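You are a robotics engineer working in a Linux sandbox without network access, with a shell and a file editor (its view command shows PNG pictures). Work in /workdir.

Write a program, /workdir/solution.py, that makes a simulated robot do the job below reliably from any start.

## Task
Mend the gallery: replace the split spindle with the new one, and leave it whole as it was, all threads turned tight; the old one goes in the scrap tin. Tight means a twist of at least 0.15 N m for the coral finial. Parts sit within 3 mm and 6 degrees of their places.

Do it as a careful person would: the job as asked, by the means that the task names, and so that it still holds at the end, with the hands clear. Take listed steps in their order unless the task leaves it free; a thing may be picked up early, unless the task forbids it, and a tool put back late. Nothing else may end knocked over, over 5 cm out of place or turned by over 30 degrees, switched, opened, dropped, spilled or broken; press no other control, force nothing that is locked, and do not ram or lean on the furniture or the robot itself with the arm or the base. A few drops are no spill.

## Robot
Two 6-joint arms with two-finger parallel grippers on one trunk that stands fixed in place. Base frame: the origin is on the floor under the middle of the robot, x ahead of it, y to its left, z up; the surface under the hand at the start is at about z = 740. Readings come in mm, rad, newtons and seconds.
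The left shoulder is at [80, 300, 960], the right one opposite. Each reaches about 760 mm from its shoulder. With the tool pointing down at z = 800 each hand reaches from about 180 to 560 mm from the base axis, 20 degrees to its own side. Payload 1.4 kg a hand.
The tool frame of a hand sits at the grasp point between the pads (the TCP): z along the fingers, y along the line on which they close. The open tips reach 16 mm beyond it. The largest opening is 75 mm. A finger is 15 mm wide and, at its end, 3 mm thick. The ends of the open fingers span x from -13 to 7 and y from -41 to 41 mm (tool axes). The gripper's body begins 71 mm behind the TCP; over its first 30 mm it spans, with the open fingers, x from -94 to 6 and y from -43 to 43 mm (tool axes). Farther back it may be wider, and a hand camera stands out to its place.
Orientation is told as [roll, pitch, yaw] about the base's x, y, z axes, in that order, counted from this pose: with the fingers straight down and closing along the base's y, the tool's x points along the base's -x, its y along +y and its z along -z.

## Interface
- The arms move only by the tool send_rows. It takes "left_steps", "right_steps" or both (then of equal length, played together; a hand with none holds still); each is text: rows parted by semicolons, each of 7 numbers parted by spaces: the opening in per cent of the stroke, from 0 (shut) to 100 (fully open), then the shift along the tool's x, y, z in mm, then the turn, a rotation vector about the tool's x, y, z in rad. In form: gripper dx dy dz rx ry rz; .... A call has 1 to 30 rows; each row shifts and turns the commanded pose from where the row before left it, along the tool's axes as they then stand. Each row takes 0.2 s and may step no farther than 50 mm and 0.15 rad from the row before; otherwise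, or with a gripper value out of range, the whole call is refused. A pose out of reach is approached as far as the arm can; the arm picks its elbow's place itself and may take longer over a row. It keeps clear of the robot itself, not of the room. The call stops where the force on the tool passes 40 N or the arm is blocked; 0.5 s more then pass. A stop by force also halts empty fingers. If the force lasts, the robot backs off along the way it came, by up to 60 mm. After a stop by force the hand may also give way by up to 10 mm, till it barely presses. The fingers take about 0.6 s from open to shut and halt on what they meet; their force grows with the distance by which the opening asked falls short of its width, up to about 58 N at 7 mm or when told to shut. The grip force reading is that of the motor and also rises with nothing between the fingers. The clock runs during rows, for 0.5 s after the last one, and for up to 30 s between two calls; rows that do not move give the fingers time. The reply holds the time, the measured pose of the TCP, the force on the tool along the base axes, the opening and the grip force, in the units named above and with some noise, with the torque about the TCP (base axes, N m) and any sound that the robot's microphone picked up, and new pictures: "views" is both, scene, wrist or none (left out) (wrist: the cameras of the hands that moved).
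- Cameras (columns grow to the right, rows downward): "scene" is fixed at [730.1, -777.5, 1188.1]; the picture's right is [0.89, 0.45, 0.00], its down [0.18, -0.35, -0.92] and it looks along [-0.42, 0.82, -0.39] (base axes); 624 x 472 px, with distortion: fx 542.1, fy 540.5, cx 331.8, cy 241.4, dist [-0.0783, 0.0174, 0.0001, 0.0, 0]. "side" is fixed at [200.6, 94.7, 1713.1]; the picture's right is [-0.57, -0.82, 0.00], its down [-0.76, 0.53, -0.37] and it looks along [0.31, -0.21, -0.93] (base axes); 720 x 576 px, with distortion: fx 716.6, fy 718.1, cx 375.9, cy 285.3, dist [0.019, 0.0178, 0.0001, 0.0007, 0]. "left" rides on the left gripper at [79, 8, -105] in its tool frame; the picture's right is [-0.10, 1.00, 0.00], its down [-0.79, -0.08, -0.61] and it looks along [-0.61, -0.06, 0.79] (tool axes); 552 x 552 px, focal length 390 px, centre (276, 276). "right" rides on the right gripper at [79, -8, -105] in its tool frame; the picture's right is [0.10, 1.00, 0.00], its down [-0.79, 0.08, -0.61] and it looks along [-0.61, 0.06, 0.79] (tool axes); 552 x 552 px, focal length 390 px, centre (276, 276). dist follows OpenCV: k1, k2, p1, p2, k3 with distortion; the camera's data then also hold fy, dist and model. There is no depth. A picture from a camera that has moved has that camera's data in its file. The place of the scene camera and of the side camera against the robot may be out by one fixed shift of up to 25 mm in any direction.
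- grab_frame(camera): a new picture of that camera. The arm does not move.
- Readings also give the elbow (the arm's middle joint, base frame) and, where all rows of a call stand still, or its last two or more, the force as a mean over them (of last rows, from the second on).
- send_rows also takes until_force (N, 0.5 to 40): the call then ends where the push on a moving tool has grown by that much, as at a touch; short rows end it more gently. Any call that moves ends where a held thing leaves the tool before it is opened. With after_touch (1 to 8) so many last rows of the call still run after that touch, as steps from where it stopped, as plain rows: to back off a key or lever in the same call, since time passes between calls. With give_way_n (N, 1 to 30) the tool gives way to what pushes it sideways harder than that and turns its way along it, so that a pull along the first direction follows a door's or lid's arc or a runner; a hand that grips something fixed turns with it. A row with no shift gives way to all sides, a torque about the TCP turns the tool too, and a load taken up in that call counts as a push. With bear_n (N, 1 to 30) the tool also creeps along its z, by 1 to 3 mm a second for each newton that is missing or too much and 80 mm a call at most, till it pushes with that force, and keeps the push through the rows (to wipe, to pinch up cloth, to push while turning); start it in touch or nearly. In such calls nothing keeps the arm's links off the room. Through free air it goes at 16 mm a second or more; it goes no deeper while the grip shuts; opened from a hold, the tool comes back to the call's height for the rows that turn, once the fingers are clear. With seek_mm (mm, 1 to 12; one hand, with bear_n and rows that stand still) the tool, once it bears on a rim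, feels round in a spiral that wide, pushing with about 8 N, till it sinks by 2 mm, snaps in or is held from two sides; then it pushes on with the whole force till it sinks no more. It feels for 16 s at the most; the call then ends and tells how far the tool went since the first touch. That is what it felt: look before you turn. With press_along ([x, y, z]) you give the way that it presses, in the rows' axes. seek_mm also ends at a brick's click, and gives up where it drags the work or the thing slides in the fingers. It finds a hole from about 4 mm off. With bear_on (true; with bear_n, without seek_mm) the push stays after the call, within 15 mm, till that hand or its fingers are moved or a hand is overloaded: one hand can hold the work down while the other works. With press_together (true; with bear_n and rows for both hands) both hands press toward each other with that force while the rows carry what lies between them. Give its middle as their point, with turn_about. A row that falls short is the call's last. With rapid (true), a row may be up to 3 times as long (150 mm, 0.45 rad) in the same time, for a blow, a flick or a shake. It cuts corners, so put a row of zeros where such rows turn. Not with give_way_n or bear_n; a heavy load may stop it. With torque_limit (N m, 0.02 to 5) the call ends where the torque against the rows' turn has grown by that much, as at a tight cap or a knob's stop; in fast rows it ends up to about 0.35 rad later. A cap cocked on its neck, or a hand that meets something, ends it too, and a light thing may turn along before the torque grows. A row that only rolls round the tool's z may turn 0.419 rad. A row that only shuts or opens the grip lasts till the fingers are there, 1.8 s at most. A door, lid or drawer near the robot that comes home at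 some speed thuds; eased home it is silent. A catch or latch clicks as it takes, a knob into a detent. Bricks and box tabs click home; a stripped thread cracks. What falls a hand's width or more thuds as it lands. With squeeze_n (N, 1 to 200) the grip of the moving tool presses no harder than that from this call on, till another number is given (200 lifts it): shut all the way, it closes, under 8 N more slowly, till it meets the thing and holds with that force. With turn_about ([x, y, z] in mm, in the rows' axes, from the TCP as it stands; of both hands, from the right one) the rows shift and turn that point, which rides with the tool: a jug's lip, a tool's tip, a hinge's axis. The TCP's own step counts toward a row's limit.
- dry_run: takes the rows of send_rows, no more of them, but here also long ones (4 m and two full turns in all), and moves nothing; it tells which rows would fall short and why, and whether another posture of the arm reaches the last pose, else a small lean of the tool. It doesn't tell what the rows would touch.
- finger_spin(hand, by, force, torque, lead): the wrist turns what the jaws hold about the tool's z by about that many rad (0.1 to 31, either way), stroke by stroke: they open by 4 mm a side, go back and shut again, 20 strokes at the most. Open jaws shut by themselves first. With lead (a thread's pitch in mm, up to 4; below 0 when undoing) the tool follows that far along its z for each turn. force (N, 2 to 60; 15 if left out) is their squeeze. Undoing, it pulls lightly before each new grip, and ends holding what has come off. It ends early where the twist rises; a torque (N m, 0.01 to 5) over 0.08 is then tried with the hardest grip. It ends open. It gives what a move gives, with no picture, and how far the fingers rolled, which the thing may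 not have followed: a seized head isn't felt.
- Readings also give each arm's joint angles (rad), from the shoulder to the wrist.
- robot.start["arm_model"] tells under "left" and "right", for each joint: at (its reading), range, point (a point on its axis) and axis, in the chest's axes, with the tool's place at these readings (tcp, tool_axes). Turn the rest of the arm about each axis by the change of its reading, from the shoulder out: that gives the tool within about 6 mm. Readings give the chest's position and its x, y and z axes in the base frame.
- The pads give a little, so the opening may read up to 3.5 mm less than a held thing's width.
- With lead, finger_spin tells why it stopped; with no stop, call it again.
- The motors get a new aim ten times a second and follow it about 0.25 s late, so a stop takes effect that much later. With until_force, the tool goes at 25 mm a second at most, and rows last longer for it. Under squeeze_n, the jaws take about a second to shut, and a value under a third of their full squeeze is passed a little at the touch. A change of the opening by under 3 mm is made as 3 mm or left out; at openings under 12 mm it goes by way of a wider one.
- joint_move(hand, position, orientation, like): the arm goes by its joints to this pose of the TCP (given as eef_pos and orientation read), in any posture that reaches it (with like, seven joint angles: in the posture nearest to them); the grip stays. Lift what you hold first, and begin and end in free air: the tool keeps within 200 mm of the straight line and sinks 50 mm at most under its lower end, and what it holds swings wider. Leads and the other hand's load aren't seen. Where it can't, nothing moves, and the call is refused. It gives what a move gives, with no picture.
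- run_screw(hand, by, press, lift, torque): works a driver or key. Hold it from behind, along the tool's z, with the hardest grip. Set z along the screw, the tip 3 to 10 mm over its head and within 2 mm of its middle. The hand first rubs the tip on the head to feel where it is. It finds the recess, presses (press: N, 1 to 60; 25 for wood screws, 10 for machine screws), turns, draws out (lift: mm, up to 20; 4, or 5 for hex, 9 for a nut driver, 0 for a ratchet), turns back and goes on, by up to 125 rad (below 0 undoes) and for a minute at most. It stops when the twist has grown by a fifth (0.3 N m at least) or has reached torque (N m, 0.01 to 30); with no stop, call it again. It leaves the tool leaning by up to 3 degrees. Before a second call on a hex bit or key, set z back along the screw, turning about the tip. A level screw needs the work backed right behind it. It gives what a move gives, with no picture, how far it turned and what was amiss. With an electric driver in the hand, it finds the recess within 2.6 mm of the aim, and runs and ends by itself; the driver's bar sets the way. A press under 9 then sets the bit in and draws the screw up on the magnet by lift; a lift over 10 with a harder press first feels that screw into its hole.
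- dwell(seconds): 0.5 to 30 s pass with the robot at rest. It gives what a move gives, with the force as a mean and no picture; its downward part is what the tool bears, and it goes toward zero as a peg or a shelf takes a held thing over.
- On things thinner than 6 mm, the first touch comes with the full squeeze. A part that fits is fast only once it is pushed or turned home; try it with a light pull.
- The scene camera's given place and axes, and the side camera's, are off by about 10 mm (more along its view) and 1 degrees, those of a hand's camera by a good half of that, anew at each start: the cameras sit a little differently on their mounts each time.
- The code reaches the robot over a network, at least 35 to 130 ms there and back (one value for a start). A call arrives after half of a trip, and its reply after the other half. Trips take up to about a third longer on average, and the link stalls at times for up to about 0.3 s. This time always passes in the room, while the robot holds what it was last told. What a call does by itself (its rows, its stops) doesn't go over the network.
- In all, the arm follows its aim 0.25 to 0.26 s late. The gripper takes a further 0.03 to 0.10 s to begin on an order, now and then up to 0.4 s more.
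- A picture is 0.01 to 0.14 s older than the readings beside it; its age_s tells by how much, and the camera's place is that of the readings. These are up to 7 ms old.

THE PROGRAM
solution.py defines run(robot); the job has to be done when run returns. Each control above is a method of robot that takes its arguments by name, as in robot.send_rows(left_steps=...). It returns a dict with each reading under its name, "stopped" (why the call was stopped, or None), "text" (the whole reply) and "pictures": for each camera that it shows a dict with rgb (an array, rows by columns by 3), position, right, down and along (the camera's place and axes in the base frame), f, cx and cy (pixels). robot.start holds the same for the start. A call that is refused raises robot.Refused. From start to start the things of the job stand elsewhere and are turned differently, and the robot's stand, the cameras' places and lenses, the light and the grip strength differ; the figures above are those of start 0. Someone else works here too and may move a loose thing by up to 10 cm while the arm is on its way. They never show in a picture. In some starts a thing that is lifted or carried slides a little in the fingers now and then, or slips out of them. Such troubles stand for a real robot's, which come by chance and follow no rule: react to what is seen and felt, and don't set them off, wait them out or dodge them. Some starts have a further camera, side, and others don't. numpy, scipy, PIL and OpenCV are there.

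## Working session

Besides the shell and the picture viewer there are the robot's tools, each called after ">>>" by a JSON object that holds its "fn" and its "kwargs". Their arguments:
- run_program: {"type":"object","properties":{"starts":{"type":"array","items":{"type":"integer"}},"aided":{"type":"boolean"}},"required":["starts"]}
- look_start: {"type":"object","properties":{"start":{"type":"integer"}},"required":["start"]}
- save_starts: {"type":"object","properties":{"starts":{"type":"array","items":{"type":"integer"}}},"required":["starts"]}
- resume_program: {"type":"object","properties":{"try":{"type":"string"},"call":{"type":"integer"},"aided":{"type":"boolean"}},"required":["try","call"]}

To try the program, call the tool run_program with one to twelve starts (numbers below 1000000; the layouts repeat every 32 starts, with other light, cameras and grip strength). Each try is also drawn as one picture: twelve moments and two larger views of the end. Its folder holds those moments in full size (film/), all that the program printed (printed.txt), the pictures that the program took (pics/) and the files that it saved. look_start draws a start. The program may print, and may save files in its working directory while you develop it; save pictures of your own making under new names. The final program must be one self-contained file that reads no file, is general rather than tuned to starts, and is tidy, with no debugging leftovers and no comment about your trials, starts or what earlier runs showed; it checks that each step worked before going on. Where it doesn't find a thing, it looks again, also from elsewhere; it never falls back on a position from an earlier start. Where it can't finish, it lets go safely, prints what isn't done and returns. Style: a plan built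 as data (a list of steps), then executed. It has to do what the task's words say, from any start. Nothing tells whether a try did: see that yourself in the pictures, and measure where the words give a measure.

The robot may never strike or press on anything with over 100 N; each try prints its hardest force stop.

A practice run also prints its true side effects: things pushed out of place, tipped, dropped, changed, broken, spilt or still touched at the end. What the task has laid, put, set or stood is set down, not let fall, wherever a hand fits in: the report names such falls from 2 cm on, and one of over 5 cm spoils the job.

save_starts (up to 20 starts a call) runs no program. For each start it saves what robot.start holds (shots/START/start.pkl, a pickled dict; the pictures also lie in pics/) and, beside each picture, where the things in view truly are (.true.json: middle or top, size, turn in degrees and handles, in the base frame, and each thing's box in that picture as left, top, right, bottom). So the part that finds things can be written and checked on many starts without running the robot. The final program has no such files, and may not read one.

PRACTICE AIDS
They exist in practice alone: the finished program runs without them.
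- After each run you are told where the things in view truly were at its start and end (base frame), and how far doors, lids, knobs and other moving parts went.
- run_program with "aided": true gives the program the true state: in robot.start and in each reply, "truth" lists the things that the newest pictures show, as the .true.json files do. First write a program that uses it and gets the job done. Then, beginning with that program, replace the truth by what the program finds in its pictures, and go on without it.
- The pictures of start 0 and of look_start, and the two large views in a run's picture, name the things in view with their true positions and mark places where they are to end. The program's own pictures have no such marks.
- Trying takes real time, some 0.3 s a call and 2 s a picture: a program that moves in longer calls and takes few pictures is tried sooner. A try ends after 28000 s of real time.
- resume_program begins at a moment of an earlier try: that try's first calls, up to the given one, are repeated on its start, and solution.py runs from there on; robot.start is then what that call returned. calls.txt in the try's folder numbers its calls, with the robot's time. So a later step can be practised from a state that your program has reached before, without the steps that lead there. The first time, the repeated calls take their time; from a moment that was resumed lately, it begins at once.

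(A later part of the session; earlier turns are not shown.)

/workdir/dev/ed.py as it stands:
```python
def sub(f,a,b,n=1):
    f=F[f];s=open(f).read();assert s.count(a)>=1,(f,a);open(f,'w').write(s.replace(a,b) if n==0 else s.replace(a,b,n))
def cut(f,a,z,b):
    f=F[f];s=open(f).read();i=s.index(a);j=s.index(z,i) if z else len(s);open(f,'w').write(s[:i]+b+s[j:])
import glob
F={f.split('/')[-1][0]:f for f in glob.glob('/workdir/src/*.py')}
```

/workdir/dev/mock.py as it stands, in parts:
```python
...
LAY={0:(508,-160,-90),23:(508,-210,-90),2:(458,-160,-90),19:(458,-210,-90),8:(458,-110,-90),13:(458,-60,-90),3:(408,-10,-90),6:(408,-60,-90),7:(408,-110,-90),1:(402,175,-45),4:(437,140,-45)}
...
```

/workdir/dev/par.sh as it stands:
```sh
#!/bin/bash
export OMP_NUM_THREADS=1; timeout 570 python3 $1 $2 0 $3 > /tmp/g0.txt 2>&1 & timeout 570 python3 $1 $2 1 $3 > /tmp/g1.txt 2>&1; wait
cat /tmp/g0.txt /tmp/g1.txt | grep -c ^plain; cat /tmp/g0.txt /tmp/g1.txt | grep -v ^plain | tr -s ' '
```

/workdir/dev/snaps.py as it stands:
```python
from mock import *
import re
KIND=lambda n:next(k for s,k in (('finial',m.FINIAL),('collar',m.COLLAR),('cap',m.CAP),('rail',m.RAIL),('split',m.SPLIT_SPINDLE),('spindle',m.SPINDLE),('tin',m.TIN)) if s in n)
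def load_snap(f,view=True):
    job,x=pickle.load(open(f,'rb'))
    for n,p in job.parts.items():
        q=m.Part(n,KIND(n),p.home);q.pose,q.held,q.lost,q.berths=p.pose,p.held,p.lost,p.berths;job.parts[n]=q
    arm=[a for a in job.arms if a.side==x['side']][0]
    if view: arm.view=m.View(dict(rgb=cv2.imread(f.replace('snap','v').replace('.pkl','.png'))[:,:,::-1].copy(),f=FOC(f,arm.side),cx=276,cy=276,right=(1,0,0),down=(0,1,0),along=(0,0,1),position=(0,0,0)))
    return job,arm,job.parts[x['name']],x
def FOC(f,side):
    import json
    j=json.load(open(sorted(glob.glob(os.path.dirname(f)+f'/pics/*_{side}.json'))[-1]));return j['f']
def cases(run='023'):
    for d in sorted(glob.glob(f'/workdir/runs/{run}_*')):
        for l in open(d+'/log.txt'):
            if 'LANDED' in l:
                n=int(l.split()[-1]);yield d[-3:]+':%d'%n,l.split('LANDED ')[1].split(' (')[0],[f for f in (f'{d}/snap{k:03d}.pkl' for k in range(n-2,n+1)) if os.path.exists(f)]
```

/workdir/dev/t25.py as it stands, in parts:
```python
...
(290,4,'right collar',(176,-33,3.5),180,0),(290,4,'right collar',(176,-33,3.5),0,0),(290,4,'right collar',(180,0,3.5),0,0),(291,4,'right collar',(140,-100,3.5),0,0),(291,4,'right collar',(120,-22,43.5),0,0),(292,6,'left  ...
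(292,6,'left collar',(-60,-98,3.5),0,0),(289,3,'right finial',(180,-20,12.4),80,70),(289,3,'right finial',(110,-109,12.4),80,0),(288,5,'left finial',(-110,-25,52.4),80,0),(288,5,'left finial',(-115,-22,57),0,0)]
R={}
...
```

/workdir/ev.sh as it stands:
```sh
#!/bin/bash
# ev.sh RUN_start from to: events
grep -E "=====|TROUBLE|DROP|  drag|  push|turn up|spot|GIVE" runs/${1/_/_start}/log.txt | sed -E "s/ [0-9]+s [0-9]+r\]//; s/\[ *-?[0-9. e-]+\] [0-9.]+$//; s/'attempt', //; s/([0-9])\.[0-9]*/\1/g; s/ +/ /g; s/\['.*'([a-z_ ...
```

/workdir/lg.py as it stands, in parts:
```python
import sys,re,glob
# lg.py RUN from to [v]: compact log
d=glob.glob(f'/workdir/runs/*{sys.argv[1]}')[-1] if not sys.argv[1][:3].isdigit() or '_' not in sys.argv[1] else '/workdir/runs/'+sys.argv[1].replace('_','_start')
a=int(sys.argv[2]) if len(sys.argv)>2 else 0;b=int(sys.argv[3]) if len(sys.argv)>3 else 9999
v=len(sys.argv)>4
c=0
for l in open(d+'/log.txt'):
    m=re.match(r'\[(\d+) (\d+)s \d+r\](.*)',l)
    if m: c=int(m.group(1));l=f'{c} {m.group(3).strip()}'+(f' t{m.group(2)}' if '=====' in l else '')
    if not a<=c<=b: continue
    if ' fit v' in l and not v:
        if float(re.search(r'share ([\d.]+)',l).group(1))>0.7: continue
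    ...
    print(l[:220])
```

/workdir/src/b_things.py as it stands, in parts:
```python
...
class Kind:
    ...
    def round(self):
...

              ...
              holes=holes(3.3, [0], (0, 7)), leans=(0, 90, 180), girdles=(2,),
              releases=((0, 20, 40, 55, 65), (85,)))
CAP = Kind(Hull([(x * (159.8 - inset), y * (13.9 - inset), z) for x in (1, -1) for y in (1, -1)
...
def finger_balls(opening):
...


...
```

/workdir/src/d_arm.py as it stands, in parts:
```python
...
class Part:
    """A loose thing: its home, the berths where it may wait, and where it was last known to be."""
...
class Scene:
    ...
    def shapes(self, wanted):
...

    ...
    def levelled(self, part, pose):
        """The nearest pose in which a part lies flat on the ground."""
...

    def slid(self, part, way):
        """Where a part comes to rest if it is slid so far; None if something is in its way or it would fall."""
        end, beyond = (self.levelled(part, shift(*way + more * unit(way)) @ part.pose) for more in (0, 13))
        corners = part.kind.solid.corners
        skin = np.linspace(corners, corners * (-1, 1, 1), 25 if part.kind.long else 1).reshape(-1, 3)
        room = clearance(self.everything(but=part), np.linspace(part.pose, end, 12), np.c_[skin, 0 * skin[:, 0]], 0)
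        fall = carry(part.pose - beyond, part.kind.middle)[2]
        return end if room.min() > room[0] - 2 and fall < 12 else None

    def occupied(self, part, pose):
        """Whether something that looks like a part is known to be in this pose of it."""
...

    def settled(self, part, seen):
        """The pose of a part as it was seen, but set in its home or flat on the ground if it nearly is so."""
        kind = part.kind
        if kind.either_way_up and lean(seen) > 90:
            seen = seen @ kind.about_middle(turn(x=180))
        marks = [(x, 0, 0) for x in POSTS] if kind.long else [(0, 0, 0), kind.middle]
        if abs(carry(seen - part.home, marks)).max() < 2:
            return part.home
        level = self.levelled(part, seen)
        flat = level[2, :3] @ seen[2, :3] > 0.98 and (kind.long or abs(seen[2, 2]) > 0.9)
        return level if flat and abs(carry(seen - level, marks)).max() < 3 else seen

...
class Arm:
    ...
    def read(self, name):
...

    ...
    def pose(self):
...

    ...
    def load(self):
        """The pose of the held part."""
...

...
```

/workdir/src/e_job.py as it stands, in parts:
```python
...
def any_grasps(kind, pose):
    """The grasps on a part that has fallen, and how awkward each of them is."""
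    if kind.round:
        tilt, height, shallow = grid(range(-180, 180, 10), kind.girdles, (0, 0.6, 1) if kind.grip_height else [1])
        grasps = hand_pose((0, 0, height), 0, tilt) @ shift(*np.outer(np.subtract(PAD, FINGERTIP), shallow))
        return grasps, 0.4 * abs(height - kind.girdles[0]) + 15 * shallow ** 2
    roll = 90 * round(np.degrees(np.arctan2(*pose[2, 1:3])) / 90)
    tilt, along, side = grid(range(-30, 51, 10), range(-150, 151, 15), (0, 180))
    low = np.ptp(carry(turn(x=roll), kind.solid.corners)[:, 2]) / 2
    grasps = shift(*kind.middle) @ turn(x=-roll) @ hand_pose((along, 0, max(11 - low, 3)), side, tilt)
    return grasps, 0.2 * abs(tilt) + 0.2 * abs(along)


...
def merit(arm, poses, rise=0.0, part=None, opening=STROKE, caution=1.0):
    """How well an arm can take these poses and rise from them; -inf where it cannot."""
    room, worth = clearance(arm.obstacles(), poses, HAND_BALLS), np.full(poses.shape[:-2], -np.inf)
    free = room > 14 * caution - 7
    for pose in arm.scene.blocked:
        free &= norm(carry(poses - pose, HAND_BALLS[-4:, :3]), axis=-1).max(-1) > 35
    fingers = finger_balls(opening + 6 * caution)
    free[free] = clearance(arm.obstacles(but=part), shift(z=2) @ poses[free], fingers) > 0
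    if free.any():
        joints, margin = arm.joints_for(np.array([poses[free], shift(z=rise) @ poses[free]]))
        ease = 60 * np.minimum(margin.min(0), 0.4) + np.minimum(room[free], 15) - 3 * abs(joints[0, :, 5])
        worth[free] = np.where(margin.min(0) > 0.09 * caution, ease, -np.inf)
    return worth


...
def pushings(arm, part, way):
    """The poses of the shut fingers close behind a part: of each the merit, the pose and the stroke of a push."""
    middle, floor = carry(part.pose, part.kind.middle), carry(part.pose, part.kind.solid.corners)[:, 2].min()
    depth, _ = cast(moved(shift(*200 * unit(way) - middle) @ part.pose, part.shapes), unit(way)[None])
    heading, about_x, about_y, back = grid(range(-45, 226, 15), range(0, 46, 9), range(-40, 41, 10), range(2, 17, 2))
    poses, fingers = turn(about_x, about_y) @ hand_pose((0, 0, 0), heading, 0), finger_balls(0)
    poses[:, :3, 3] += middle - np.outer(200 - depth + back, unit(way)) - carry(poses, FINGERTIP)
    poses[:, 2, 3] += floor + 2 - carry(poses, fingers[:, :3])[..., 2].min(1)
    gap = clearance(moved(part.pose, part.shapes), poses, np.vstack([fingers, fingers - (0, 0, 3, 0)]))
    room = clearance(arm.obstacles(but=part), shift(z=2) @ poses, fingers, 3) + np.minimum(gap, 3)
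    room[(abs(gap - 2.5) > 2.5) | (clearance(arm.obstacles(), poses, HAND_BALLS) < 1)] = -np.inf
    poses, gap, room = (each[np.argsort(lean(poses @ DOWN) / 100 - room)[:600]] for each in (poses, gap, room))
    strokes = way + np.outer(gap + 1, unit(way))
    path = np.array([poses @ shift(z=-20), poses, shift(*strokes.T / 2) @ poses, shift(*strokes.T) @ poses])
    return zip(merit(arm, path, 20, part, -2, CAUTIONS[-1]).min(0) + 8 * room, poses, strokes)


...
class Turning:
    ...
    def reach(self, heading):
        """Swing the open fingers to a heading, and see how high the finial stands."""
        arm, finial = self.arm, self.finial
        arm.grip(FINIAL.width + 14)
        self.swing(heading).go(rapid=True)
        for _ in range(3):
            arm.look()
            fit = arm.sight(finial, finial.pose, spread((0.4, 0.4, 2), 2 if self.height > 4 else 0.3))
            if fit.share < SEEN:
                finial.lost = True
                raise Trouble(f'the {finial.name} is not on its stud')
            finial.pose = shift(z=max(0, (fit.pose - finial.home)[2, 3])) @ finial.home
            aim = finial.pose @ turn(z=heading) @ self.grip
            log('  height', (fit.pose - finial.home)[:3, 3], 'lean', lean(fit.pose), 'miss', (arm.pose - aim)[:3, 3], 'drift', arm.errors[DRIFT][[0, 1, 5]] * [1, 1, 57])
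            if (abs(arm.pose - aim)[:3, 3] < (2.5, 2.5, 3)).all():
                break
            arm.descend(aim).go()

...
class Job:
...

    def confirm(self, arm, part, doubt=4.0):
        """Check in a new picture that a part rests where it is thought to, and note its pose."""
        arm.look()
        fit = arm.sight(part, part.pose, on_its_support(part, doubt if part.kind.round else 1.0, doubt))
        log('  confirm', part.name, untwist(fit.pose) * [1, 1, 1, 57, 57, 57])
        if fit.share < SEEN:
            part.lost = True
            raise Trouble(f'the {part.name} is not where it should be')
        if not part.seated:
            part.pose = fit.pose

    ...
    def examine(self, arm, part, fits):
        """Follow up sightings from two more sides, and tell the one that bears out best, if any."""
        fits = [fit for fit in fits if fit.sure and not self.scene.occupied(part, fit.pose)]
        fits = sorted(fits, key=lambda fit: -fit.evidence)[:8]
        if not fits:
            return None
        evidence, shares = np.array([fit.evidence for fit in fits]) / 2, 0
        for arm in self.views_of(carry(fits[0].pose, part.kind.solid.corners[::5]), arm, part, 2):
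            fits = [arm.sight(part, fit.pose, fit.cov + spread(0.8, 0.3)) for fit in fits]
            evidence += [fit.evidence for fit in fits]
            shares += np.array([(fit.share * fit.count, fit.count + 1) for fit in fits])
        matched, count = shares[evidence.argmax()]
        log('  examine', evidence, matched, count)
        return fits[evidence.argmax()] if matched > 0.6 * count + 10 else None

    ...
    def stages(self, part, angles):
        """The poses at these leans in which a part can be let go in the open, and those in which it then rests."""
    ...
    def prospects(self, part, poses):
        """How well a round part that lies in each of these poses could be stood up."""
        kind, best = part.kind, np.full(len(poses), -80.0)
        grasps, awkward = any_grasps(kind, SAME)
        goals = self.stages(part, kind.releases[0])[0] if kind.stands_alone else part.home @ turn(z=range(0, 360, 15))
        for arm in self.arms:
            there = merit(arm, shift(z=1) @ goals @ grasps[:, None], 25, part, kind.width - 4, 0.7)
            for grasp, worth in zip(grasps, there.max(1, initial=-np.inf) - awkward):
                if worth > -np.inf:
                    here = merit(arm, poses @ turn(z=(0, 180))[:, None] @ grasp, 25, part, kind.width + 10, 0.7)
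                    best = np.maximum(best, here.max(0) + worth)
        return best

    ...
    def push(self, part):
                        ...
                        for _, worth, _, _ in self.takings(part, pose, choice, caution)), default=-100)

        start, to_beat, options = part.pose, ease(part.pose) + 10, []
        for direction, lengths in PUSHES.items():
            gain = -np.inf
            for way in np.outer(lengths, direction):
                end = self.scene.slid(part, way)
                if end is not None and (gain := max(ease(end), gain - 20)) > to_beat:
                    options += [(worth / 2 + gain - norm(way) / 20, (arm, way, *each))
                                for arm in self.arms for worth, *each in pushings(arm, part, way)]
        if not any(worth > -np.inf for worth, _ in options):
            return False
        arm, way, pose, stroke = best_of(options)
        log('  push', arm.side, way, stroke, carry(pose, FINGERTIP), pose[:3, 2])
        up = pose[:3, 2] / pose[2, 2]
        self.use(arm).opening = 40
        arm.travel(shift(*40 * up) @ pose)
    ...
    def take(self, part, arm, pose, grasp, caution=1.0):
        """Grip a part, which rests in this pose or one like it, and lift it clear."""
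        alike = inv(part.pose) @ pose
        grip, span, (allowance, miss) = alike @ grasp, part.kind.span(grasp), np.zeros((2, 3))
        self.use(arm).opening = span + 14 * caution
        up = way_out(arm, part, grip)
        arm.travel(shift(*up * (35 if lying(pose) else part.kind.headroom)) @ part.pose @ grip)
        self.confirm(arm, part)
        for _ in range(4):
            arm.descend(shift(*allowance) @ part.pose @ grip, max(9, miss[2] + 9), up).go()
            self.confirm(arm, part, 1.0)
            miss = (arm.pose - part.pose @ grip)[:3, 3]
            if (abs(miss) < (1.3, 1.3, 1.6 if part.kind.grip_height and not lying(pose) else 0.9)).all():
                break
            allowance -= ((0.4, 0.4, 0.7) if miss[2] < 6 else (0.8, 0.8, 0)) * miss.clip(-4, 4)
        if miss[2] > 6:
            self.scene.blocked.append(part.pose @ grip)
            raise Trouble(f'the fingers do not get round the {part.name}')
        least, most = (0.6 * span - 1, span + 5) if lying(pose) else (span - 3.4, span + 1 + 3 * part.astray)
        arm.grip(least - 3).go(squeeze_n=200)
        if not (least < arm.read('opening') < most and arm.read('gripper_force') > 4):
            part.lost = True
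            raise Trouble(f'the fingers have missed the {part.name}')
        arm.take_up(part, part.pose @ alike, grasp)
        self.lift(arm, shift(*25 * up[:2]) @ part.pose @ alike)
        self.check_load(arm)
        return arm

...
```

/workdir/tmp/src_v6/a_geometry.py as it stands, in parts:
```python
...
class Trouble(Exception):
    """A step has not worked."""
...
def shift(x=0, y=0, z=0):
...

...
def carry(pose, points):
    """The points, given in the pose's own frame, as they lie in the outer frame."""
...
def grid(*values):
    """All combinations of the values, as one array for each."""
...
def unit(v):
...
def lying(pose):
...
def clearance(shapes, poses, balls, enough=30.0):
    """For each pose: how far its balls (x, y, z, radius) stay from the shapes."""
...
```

```bash
cd /workdir; cat > /tmp/e1.py <<'E'
from ed import *
sub('b',"releases=((0, 20, 40, 55, 65), (85,)))","releases=((0, 20, 40, 55, 62, 68), (180,)))")
sub('e',"    fingers = finger_balls(opening + 6 * caution)\n","    fingers = np.vstack([finger_balls(opening + 6 * caution), finger_balls(max(opening - 14 * caution, 0))[:8]])\n")
sub('e',"strokes = way + np.outer(gap + 1, unit(way))","strokes = way + np.outer(gap + 6, unit(way))")
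sub('e',"gain - norm(way) / 20,","gain - abs(norm(way) - 36) / 5,")
cut('d',"    def slid(self","    def settled(self",'''    def overlap(self, part, poses):
        """How deep a part reaches into other things in each of these poses."""
        corners = part.kind.solid.corners
        skin = np.linspace(corners, corners * (-1, 1, 1), 65 if part.kind.long else 1).reshape(-1, 3)
        points = np.vstack([skin, (skin + part.kind.middle) / 2])
        others = GALLERY + BOARD + FITTINGS + self.shapes(lambda other: other is not part and not other.lost)
        return -clearance(others, poses, np.c_[points, np.zeros(len(points))], 0)

    def slid(self, part, way):
        """Where a part comes to rest if it is slid so far; None if something is in its way or it would fall."""
        end, beyond = (self.levelled(part, shift(*way + more * unit(way)) @ part.pose) for more in (0, 13))
        depths = self.overlap(part, np.linspace(part.pose, end, 12))
        return end if depths.max() < depths[0] + 2 and carry(part.pose - beyond, part.kind.middle)[2] < 12 else None

''')
sub('e',"if fit.sure and not self.scene.occupied(part, fit.pose)]","if fit.sure and self.scene.overlap(part, fit.pose[None]) < 4.6]")
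sub('e',"""    def confirm(self, arm, part, doubt=4.0):
        \"\"\"Check in a new picture that a part rests where it is thought to, and note its pose.\"\"\"""","""    def confirm(self, arm, part, doubt=4.0, may_be_hidden=False):
        \"\"\"Check in a new picture that a part rests where it is thought to, and note its pose.\"\"\"""")
sub('e',"""        if fit.share < SEEN:
            part.lost = True
            raise Trouble(f'the {part.name} is not where""","""        if may_be_hidden and not fit.count:
            return
        if fit.share < SEEN:
            part.lost = True
            raise Trouble(f'the {part.name} is not where""")
sub('e',"""            self.confirm(arm, part, 1.0)
            miss = (arm.pose - part.pose @ grip)[:3, 3]
            if (abs(miss) < (1.3, 1.3, 1.6 if part.kind.grip_height and not lying(pose) else 0.9)).all():
""","""            self.confirm(arm, part, 1.0, may_be_hidden=True)
            miss = (arm.pose - part.pose @ grip)[:3, 3]
            if (abs(miss) < (1.3, 1.3, 2 if lying(pose) else 1.6 if part.kind.grip_height else 0.9)).all():
""")
E
cd dev; PYTHONPATH=. python3 /tmp/e1.py; cat > t26.py <<'E'
"""per layout: from which open places can a flipped collar / lying finial / lying spindle be stood up"""
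from snaps import *
half=int(sys.argv[2])
for i,st in enumerate(('025_start337','024_start311','025_start332','025_start347','025_start340','025_start351','024_start291','025_start336','025_start334','025_start325','025_start329')):
    if i%2!=half: continue
    job=[j for kk,j in (pickle.load(open(f,'rb')) for f in glob.glob(f'/workdir/runs/{st}/ck*.pkl')) if kk==(7 if st[2]=='5' else 6)][0];job.scene.blocked=[]
    for n,p in job.parts.items():
        q=m.Part(n,KIND(n),p.home);q.pose,q.berths=(q.home if p.seated else p.pose),p.berths;job.parts[n]=q
    part=job.parts[sys.argv[1].replace('_',' ')];stg,rests=job.stages(part,part.kind.releases[-1][:1])
    if 'collar' in part.name: rests=rests[::2]
    P=job.prospects(part,rests);mid=m.carry(rests,part.kind.middle)[:,:2].round()
    print(st,LAY[int(st[-3:])%32],*[f'{u.astype(int)}:{P[(mid==u).all(1)].max():.0f}' for u in np.unique(mid,axis=0)],flush=True)
E
./par.sh t26.py left_collar
```

```text
0
Traceback (most recent call last):
 File "/workdir/dev/t26.py", line 12, in <module>
 print(st,LAY[int(st[-3:])%32],*[f'{u.astype(int)}:{P[(mid==u).all(1)].max():.0f}' for u in np.unique(mid,axis=0)],flush=True)
 ~~~^^^^^^^^^^^^^^^^^
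KeyError: 17
024_start311 (508, -210, -90) [-260 -110]:-80 [-210 -130]:-80 [-200 -185]:-80 [-110 -66]:45 [ 0 -66]:34 [110 -66]:45
Traceback (most recent call last):
 File "/workdir/dev/t26.py", line 12, in <module>
 print(st,LAY[int(st[-3:])%32],*[f'{u.astype(int)}:{P[(mid==u).all(1)].max():.0f}' for u in np.unique(mid,axis=0)],flush=True)
 ~~~^^^^^^^^^^^^^^^^^
KeyError: 27
```

```bash
cd /workdir/dev; sed -i 's/LAY\[int(st\[-3:\])%32\],//' t26.py; ./par.sh t26.py left_collar; ./par.sh t26.py left_finial;  ./par.sh t26.py new_spindle
```

```text
0
025_start337 [-260 -110]:-80 [-210 -130]:-80 [-200 -185]:-80 [-110 -66]:48 [ 0 -66]:40 [110 -66]:47 [ 190 -140]:-80
025_start332 [-260 -110]:-80 [-210 -130]:-80 [-200 -185]:-80 [-110 -66]:51 [ 0 -66]:37 [110 -66]:47 [ 190 -140]:-80
025_start340 [-260 -110]:-80 [-210 -130]:-80 [-200 -185]:-80 [-110 -66]:36 [ 0 -66]:30 [110 -66]:31 [ 190 -140]:-80
024_start291 [-260 -110]:-80 [-200 -185]:-80 [-110 -66]:10 [ 0 -66]:-80 [110 -66]:34
025_start334 [-260 -110]:-80 [-110 -66]:-80 [ 0 -66]:-80 [110 -66]:-80 [ 190 -140]:-80
025_start329 [-260 -110]:-80 [-210 -130]:-80 [-200 -185]:-80 [ 0 -66]:50
024_start311 [-260 -110]:-80 [-210 -130]:-80 [-200 -185]:-80 [-110 -66]:45 [ 0 -66]:34 [110 -66]:45
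025_start347 [-260 -110]:-80 [-210 -130]:-80 [-200 -185]:-80 [-110 -66]:50 [ 0 -66]:33 [110 -66]:43 [ 190 -140]:-80
025_start351 [-260 -110]:-80 [-210 -130]:-80 [-200 -185]:-80 [-110 -66]:-80 [ 0 -66]:-80 [110 -66]:-80 [ 190 -140]:-80
025_start336 [-260 -110]:-80 [-210 -130]:-80 [-200 -185]:-80 [-110 -66]:-80 [ 0 -66]:-80 [ 190 -140]:-80
025_start325 [-260 -110]:-80 [-210 -130]:-80 [-200 -185]:-80 [ 0 -66]:31 [110 -66]:46
0
025_start337 [-260 -110]:75 [-210 -130]:74 [-200 -185]:76 [-110 -66]:74 [ 0 -66]:75 [110 -66]:72 [ 190 -140]:74
025_start332 [-260 -110]:76 [-210 -130]:74 [-200 -185]:74 [-110 -66]:75 [ 0 -66]:75 [110 -66]:75 [ 190 -140]:72
025_start340 [-260 -110]:77 [-210 -130]:75 [-200 -185]:75 [-110 -66]:74 [ 0 -66]:76 [110 -66]:76 [ 190 -140]:72
024_start291 [-260 -110]:77 [-210 -130]:76 [-200 -185]:69 [-110 -66]:75 [ 0 -66]:74 [110 -66]:74
025_start334 [-260 -110]:77 [-200 -185]:50 [-110 -66]:73 [ 0 -66]:75 [110 -66]:75 [ 190 -140]:65
025_start329 [-260 -110]:-80 [-210 -130]:56 [-200 -185]:-80 [-110 -66]:73 [ 0 -66]:73
024_start311 [-260 -110]:74 [-210 -130]:74 [-200 -185]:75 [-110 -66]:74 [ 0 -66]:73 [110 -66]:73
025_start347 [-260 -110]:76 [-210 -130]:75 [-200 -185]:75 [-110 -66]:74 [ 0 -66]:74 [110 -66]:72 [ 190 -140]:72
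025_start351 [-260 -110]:77 [-210 -130]:75 [-200 -185]:76 [-110 -66]:74 [ 0 -66]:77 [110 -66]:76 [ 190 -140]:72
025_start336 [-260 -110]:73 [-210 -130]:67 [-200 -185]:59 [-110 -66]:72 [ 0 -66]:75 [ 190 -140]:63
025_start325 [-260 -110]:-80 [-210 -130]:-80 [-200 -185]:-80 [-110 -66]:75 [ 0 -66]:74 [110 -66]:74
0
025_start337 [-260 -110]:-80 [-210 -130]:-80 [-200 -185]:-80 [-110 -66]:-80 [ 0 -66]:-80 [110 -66]:-80 [ 190 -140]:-80
025_start332 [-260 -110]:-80 [-210 -130]:-80 [-200 -185]:-80 [-110 -66]:-80 [ 0 -66]:-80 [110 -66]:-80 [ 190 -140]:-80
025_start340 [-260 -110]:-80 [-210 -130]:-80 [-200 -185]:-80 [-110 -66]:-80 [ 0 -66]:-80 [110 -66]:-80 [ 190 -140]:-80
024_start291 [-260 -110]:-80 [-200 -185]:-80 [-110 -66]:-80 [ 0 -66]:-80 [110 -66]:-80
025_start334 [-260 -110]:-80 [-200 -185]:-80 [-110 -66]:-80 [ 0 -66]:-80 [110 -66]:-80 [ 190 -140]:-80
025_start329 [-260 -110]:-80 [-210 -130]:-80 [-200 -185]:-80 [ 0 -66]:-80 [110 -66]:-80
024_start311 [-260 -110]:-80 [-210 -130]:-80 [-200 -185]:-80 [-110 -66]:-80 [ 0 -66]:-80 [110 -66]:-80
025_start347 [-260 -110]:-80 [-210 -130]:-80 [-200 -185]:-80 [-110 -66]:-80 [ 0 -66]:-80 [110 -66]:-80 [ 190 -140]:-80
025_start351 [-260 -110]:-80 [-210 -130]:-80 [-200 -185]:-80 [-110 -66]:-80 [ 0 -66]:-80 [110 -66]:-80 [ 190 -140]:-80
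025_start336 [-260 -110]:-80 [-210 -130]:-80 [-200 -185]:-80 [-110 -66]:-80 [ 0 -66]:-80 [ 190 -140]:-80
025_start325 [-260 -110]:-80 [-210 -130]:-80 [-200 -185]:-80 [ 0 -66]:-80 [110 -66]:-80
```

```bash
cd /workdir/dev; sed -i 's/^ON_BASE = .*/ON_BASE = [(x, -68, BASE_TOP) for x in (0, -60, 60, -110, 110, -136, 136)]/' ../src/e_job.py; sed -i 's/kind.width - 4, 0.7)/kind.width - 4, 0.6)/; s/kind.width + 10, 0.7)/kind.width + 10, 0.6)/' ../src/e_job.py; ./par.sh t26.py left_collar | sed -E 's/\[[^]]*\]:-80//g'
```

```text
0
025_start337    [-136 -68]:50 [-110 -68]:50 [-60 -68]:47 [ 0 -68]:41 [ 60 -68]:49 [110 -68]:48 [136 -68]:48 
025_start332    [-136 -68]:51 [-110 -68]:51 [-60 -68]:44 [ 0 -68]:37 [ 60 -68]:44 [110 -68]:47 [136 -68]:44 
025_start340    [-136 -68]:36 [-110 -68]:36 [-60 -68]:29 [ 0 -68]:29 [ 60 -68]:35 [110 -68]:31 [136 -68]:34 
024_start291   [-136 -68]:33 [-110 -68]:29 [-60 -68]:32  [ 60 -68]:15 [110 -68]:52 [136 -68]:52
025_start334         
025_start329     [ 0 -68]:50 [ 60 -68]:51
024_start311    [-136 -68]:51 [-110 -68]:50 [-60 -68]:49 [ 0 -68]:38 [ 60 -68]:45 [110 -68]:49 [136 -68]:47
025_start347    [-136 -68]:49 [-110 -68]:50 [-60 -68]:49 [ 0 -68]:33 [ 60 -68]:42 [110 -68]:43 [136 -68]:41 
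025_start351           
025_start336    [-136 -68]:25 [-110 -68]:22   [136 -68]:11 
025_start325     [ 0 -68]:34 [ 60 -68]:45 [110 -68]:47 [136 -68]:48
```

```bash
cd /workdir/dev; cat > /tmp/e1.py <<'E'
from ed import *
sub('b',"(0, 20, 40, 55, 62, 68)","(0, 20, 40, 55, 63, 68, 71)")
sub('e',"""        tilt, height, shallow = grid(range(-180, 180, 10), kind.girdles, (0, 0.6, 1) if kind.grip_height else [1])
""","""        step, depths = (10, (0, 0.6, 1)) if kind.grip_height else (4, [1])
        tilt, height, shallow = grid(range(-180, 180, step), kind.girdles, depths)
""")
sub('e',"kind.width - 4, 0.6)","kind.width - 4, CAUTIONS[-1])")
sub('e',"kind.width + 10, 0.6)","kind.width + 8, CAUTIONS[-1])")
E
PYTHONPATH=. python3 /tmp/e1.py; ./par.sh t26.py left_collar | sed -E 's/\[[^]]*\]:-80//g' | grep -E "334|351|336"; python3 - <<'E'
s=open('t25.py').read()
s=s.replace("(288,5,'left finial',(-115,-22,57),0,0)]","(288,5,'left finial',(-115,-22,57),0,0),(296,7,'cap',(-1,-19,54),90,0),(295,7,'cap',(-3,-72,44.45),0,1.3),(294,6,'left collar',(-89,-63,43.5),180,0)]")
open('t25.py','w').write(s)
E
./par.sh t25.py 24,25,26,1,2,3,4
```

```text
025_start334  [-136 -68]:15 [-110 -68]:13 [-60 -68]:7 [ 0 -68]:-3 [ 60 -68]:20 [110 -68]:12 [136 -68]:13 
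025_start351    [-136 -68]:42 [-110 -68]:41 [-60 -68]:45 [ 0 -68]:45 [ 60 -68]:42 [110 -68]:42 [136 -68]:42 
025_start336    [-136 -68]:30 [-110 -68]:27 [-60 -68]:19 [ 0 -68]:5 [136 -68]:29 
Still running in the background as job /tmp/bash_jobs.1000/189c0e302009 (pid 9784).
```

```bash
cd /workdir; for s in 329 334 335 340 347 351 332 337; do echo "== $s"; ./ev.sh 025_$s 9 end 40 | grep -v ===== | cut -c1-70 | tr '\n' ';'; echo; done; python3 lg.py 025_336 0 999 | awk '/===== 13/,/===== 14/' | grep -E "dab|TRUE gall|TROUBLE|press" | cut -c1-100 | head -50
```

```text
== 329
189 spot tin [-300 20 11 ] 1e-06 ;203 spot split spindle [-304 12 11 ] 89 ;233 spot rail [ -0 -151 23] 0 ;263 spot cap [ -2 -151 12] 0 ;275 DROP cap row 11 of 18 at [ 1 -32 156 ];286 spot cap [ -2 -60 47] 1 ;288 spot cap [ -2 -59 47] 1 ;288 push right [ 0 -20 0] [ 0 -24 0 ] [ -2 -29 47] [ 0 0 -0];300 spot cap [ -4 -78 44] 8e-07 ;354 TROUBLE the left finial is not where it should be take.confirm;363 spot left finial [ -8 -111 12 ] 89 ;363 turn up left 9 [ -0 -68 41] 1 1;386 spot left finial [ -3 -69 57 ] 1e-06 ;481 DROP right finial row 5 of 17 at [ 188 -105 86];493 spot right finial [ 189 -139 16 ] 0 ;
== 334
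192 spot tin [-300 20 12] 0 ;208 spot split spindle [-294 16 12 ] 89 ;236 spot rail [ 2 -153 23] 0 ;245 DROP rail row 8 of 17 at [-16 -51 139];256 spot rail [-20 -78 47 ] 8e-07 ;258 spot rail [-20 -77 47 ] 1e-06 ;290 spot cap [ 0 -154 12] 0 ;337 DROP left collar row 16 of 18 at [-139 0 155];349 spot left collar [-167 -38 8] 44 ;
== 335
177 spot tin [-299 17 11 ] 0 ;195 spot split spindle [-294 15 11 ] 89 ;219 spot rail [ 1 -152 23] 0 ;251 spot cap [ 2 -151 12] 0 ;258 DROP cap row 12 of 19 at [ -2 -30 161];269 spot cap [ -4 -49 44] 1e-06 ;271 push right [130 0 0] [134 0 0 ] [-174 -49 48] [-0 0 -0];283 spot cap [125 -49 44] 2e-06 ;393 TROUBLE the right collar is not where it should be take.confirm;402 spot right collar [247 -87 3 ] 0 ;435 DROP right finial row 14 of 17 at [139 -0 154];446 spot right finial [ 28 -84 52 ] 90 ;446 turn up left 80 [-276 -105 9] 1 1;470 spot right finial [-261 -109 12] 74 ;470 turn up right 9 [ -2 -67 41] 1 1;488 spot right finial [ -0 -67 57 ] 1e-06 ;
== 340
185 spot tin [-297 20 11 ] 0 ;204 spot split spindle [-291 18 11 ] 89 ;228 spot rail [ 1 -151 23] 0 ;239 DROP rail row 9 of 17 at [-14 -36 155];250 spot rail [-19 -61 47 ] 0 ;282 spot cap [ 1 -151 12] 0 ;453 TROUBLE the right finial is not where it should be take.confirm;462 spot right finial [ 295 -123 12] 74 ;462 turn up right 9 [ 191 -138 1] 1 1;474 DROP right finial row 14 of 26 at [224 -94 73];486 spot right finial [181 -90 15] 137 ;486 turn up right 80 [-198 -141 9] 1 1;510 spot right finial [-210 -131 12] 76 ;510 turn up left 0 [-110 -66 40] 1 1;533 spot right finial [-108 -67 57 ] 1e-06 ;
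== 347
186 spot tin [-300 20 12] 0 ;203 spot split spindle [-301 27 12 ] 89 ;231 spot rail [ 1 -152 23] 0 ;271 spot cap [ 0 -151 12] 1e-06 ;280 DROP cap row 15 of 18 at [ 1 2 153];291 spot cap [ 4 -94 44] 1e-06 ;354 DROP left finial row 10 of 18 at [-173 -29 183];365 spot left finial [-209 -21 15] 136 ;365 turn up right 95 [-248 -121 14] 1 1;383 spot left finial [-253 -114 12] 72 ;
== 351
162 DROP rail row 9 of 17 at [ -14 -111 74];173 spot rail [-17 -78 47 ] 0 ;192 spot tin [-300 20 12] 0 ;208 spot split spindle [-290 17 12 ] 89 ;235 spot rail [ 0 -153 23] 0 ;263 spot cap [ 2 -154 12] 0 ;424 DROP right collar row 16 of 22 at [155 -10 156];435 spot right collar [172 -22 3 ] 0 ;435 push right [ 0 -80 0] [ 0 -85 0 ] [172 -3 6] [-0 0 -0];448 spot right collar [188 -68 3 ] 8e-07 ;
== 332
239 spot tin [-300 20 12] 0 ;258 spot split spindle [-310 28 12 ] 89 ;284 spot rail [ 1 -153 23] 1e-06 ;314 spot cap [ 0 -152 12] 0 ;372 DROP left finial row 14 of 17 at [-139 0 153];383 spot left finial [-196 -17 15] 136 ;383 turn up left 95 [-214 -176 14] 0 1;404 spot left finial [-207 -185 12] 73 ;404 turn up right 9 [-111 -67 41] 1 1;424 spot left finial [-115 -70 57 ] 1e-06 ;
== 337
363 spot tin [-300 20 12] 0 ;378 spot split spindle [-310 34 12 ] 89 ;406 spot rail [ 0 -149 23] 0 ;434 spot cap [ 1 -152 12] 0 ;469 DROP left collar row 6 of 17 at [-186 -82 90];480 spot left collar [-193 -114 3 ] 0 ;
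265 TRUE gallery rail [-0. -151. 48.] tilt 0 yaw 0.0
268 TRUE gallery rail [-1. 1. 160.] tilt 0 yaw 0.0
271 dab [0 0] 2.5 [-0.44 -0.76 133.8] 134.5
272 TRUE gallery rail [0. 0. 141.] tilt 2 yaw 0.0
275 TRUE gallery rail [2. 1. 153.] tilt 0 yaw -1.0
277 dab [0 0] 2.5 [-0.29 -1.3 139.7] 140.6
279 TRUE gallery rail [-1. 0. 155.] tilt 0 yaw 0.0
281 dab [1.2 0.] 2.5 [1.8 -0.08 139.1] 139.2
283 TRUE gallery rail [3. 1. 154.] tilt 0 yaw 0.0
285 dab [-1. 1.] 2.5 [-0.59 0.02 139.4] 139.6
287 TRUE gallery rail [-1. -1. 154.] tilt 0 yaw 0.0
289 dab [0.1 -1.6] 2.5 [0.12 -1.4 139.6] 140.0
291 TRUE gallery rail [2. 0. 156.] tilt 0 yaw 0.0
293 dab [1.1 1.5] 2.5 [1.1 1.8 135.4] 135.6
294 TRUE gallery rail [1. 2. 143.] tilt 2 yaw 0.0
297 TRUE gallery rail [0. 1. 155.] tilt 1 yaw 0.0
299 dab [-2.1 -0.4] 2.5 [-2.3 -0.87 139.2] 139.4
303 dab [2. -1.2] 2.5 [1.6 -1.6 139.1] 140.2
307 dab [-0.7 2.4] 2.5 [-0.97 2.4 139.6] 140.2
309 TRUE gallery rail [0. 0. 153.] tilt 0 yaw 0.0
311 dab [-1.3 -2.4] 2.5 [-1.1 -2.3 139.3] 140.1
313 TRUE gallery rail [-2. -1. 158.] tilt 0 yaw 0.0
315 dab [2.8 1.] 2.5 [3.3 -0.12 139.2] 139.7
317 TRUE gallery rail [3. 0. 155.] tilt 0 yaw 0.0
319 dab [-3. 1.2] 2.5 [-3.4 1.7 139.5] 140.4
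320 TROUBLE the rail will not go in ['attempt', 'put_on', 'enter']
329 TRUE gallery rail [1. -1. 157.] tilt 1 yaw 0.0
332 dab [0 0] 2.5 [0.27 -2.4 139.0] 139.7
336 dab [0 0] 2.5 [0.17 -0.39 128.9] 129.1
337 TRUE gallery rail [1. 1. 136.] tilt 0 yaw 0.0
339 dab [0 0] 7 [-0.25 -1.0 126.4] 126.6
340 TRUE gallery rail [1. 1. 133.] tilt 0 yaw 0.0
342 r g<press_home 12 pad [-0.67 -1.4 111.7] err [-0.54 -1.4 3.6] F [0.7 0.7 5.2] [-0.11 0.07 -0.05]
343 TRUE gallery rail [1. 1. 107.] tilt 0 yaw 0.0
344 press 0 lack 0.5
```

```bash
cd /workdir; ps aux | grep -E "python|par.sh" | grep -v grep | head; cat /tmp/g0.txt /tmp/g1.txt | tail -50; wc -l src/*.py
```

```text
agent     9805  0.0  0.1   5260  4152 ?        S    09:35   0:00 /bin/bash ./par.sh t25.py 24,25,26,1,2,3,4
agent     9806  0.0  0.0   7696  3284 ?        S    09:35   0:00 timeout 570 python3 t25.py 24,25,26,1,2,3,4 0
agent     9807  0.0  0.0   7696  3264 ?        S    09:35   0:00 timeout 570 python3 t25.py 24,25,26,1,2,3,4 1
ok  2:307 cap [   0 -116    8] L24 h0 l st9 z[0.5 0.4] DRAG[  0 -20] take r180/-0/0 c1.0 @[0 0 7] 28s
ok  1:298 cap [   2 -119   10] L27 h0 l st9 z[0.3 0.3] DRAG[  0 -20] take r180/-0/0 c1.0 @[0 0 7] 20s
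  223 src/a_geometry.py
  154 src/b_things.py
  203 src/c_vision.py
  505 src/d_arm.py
  859 src/e_job.py
 1944 total
```

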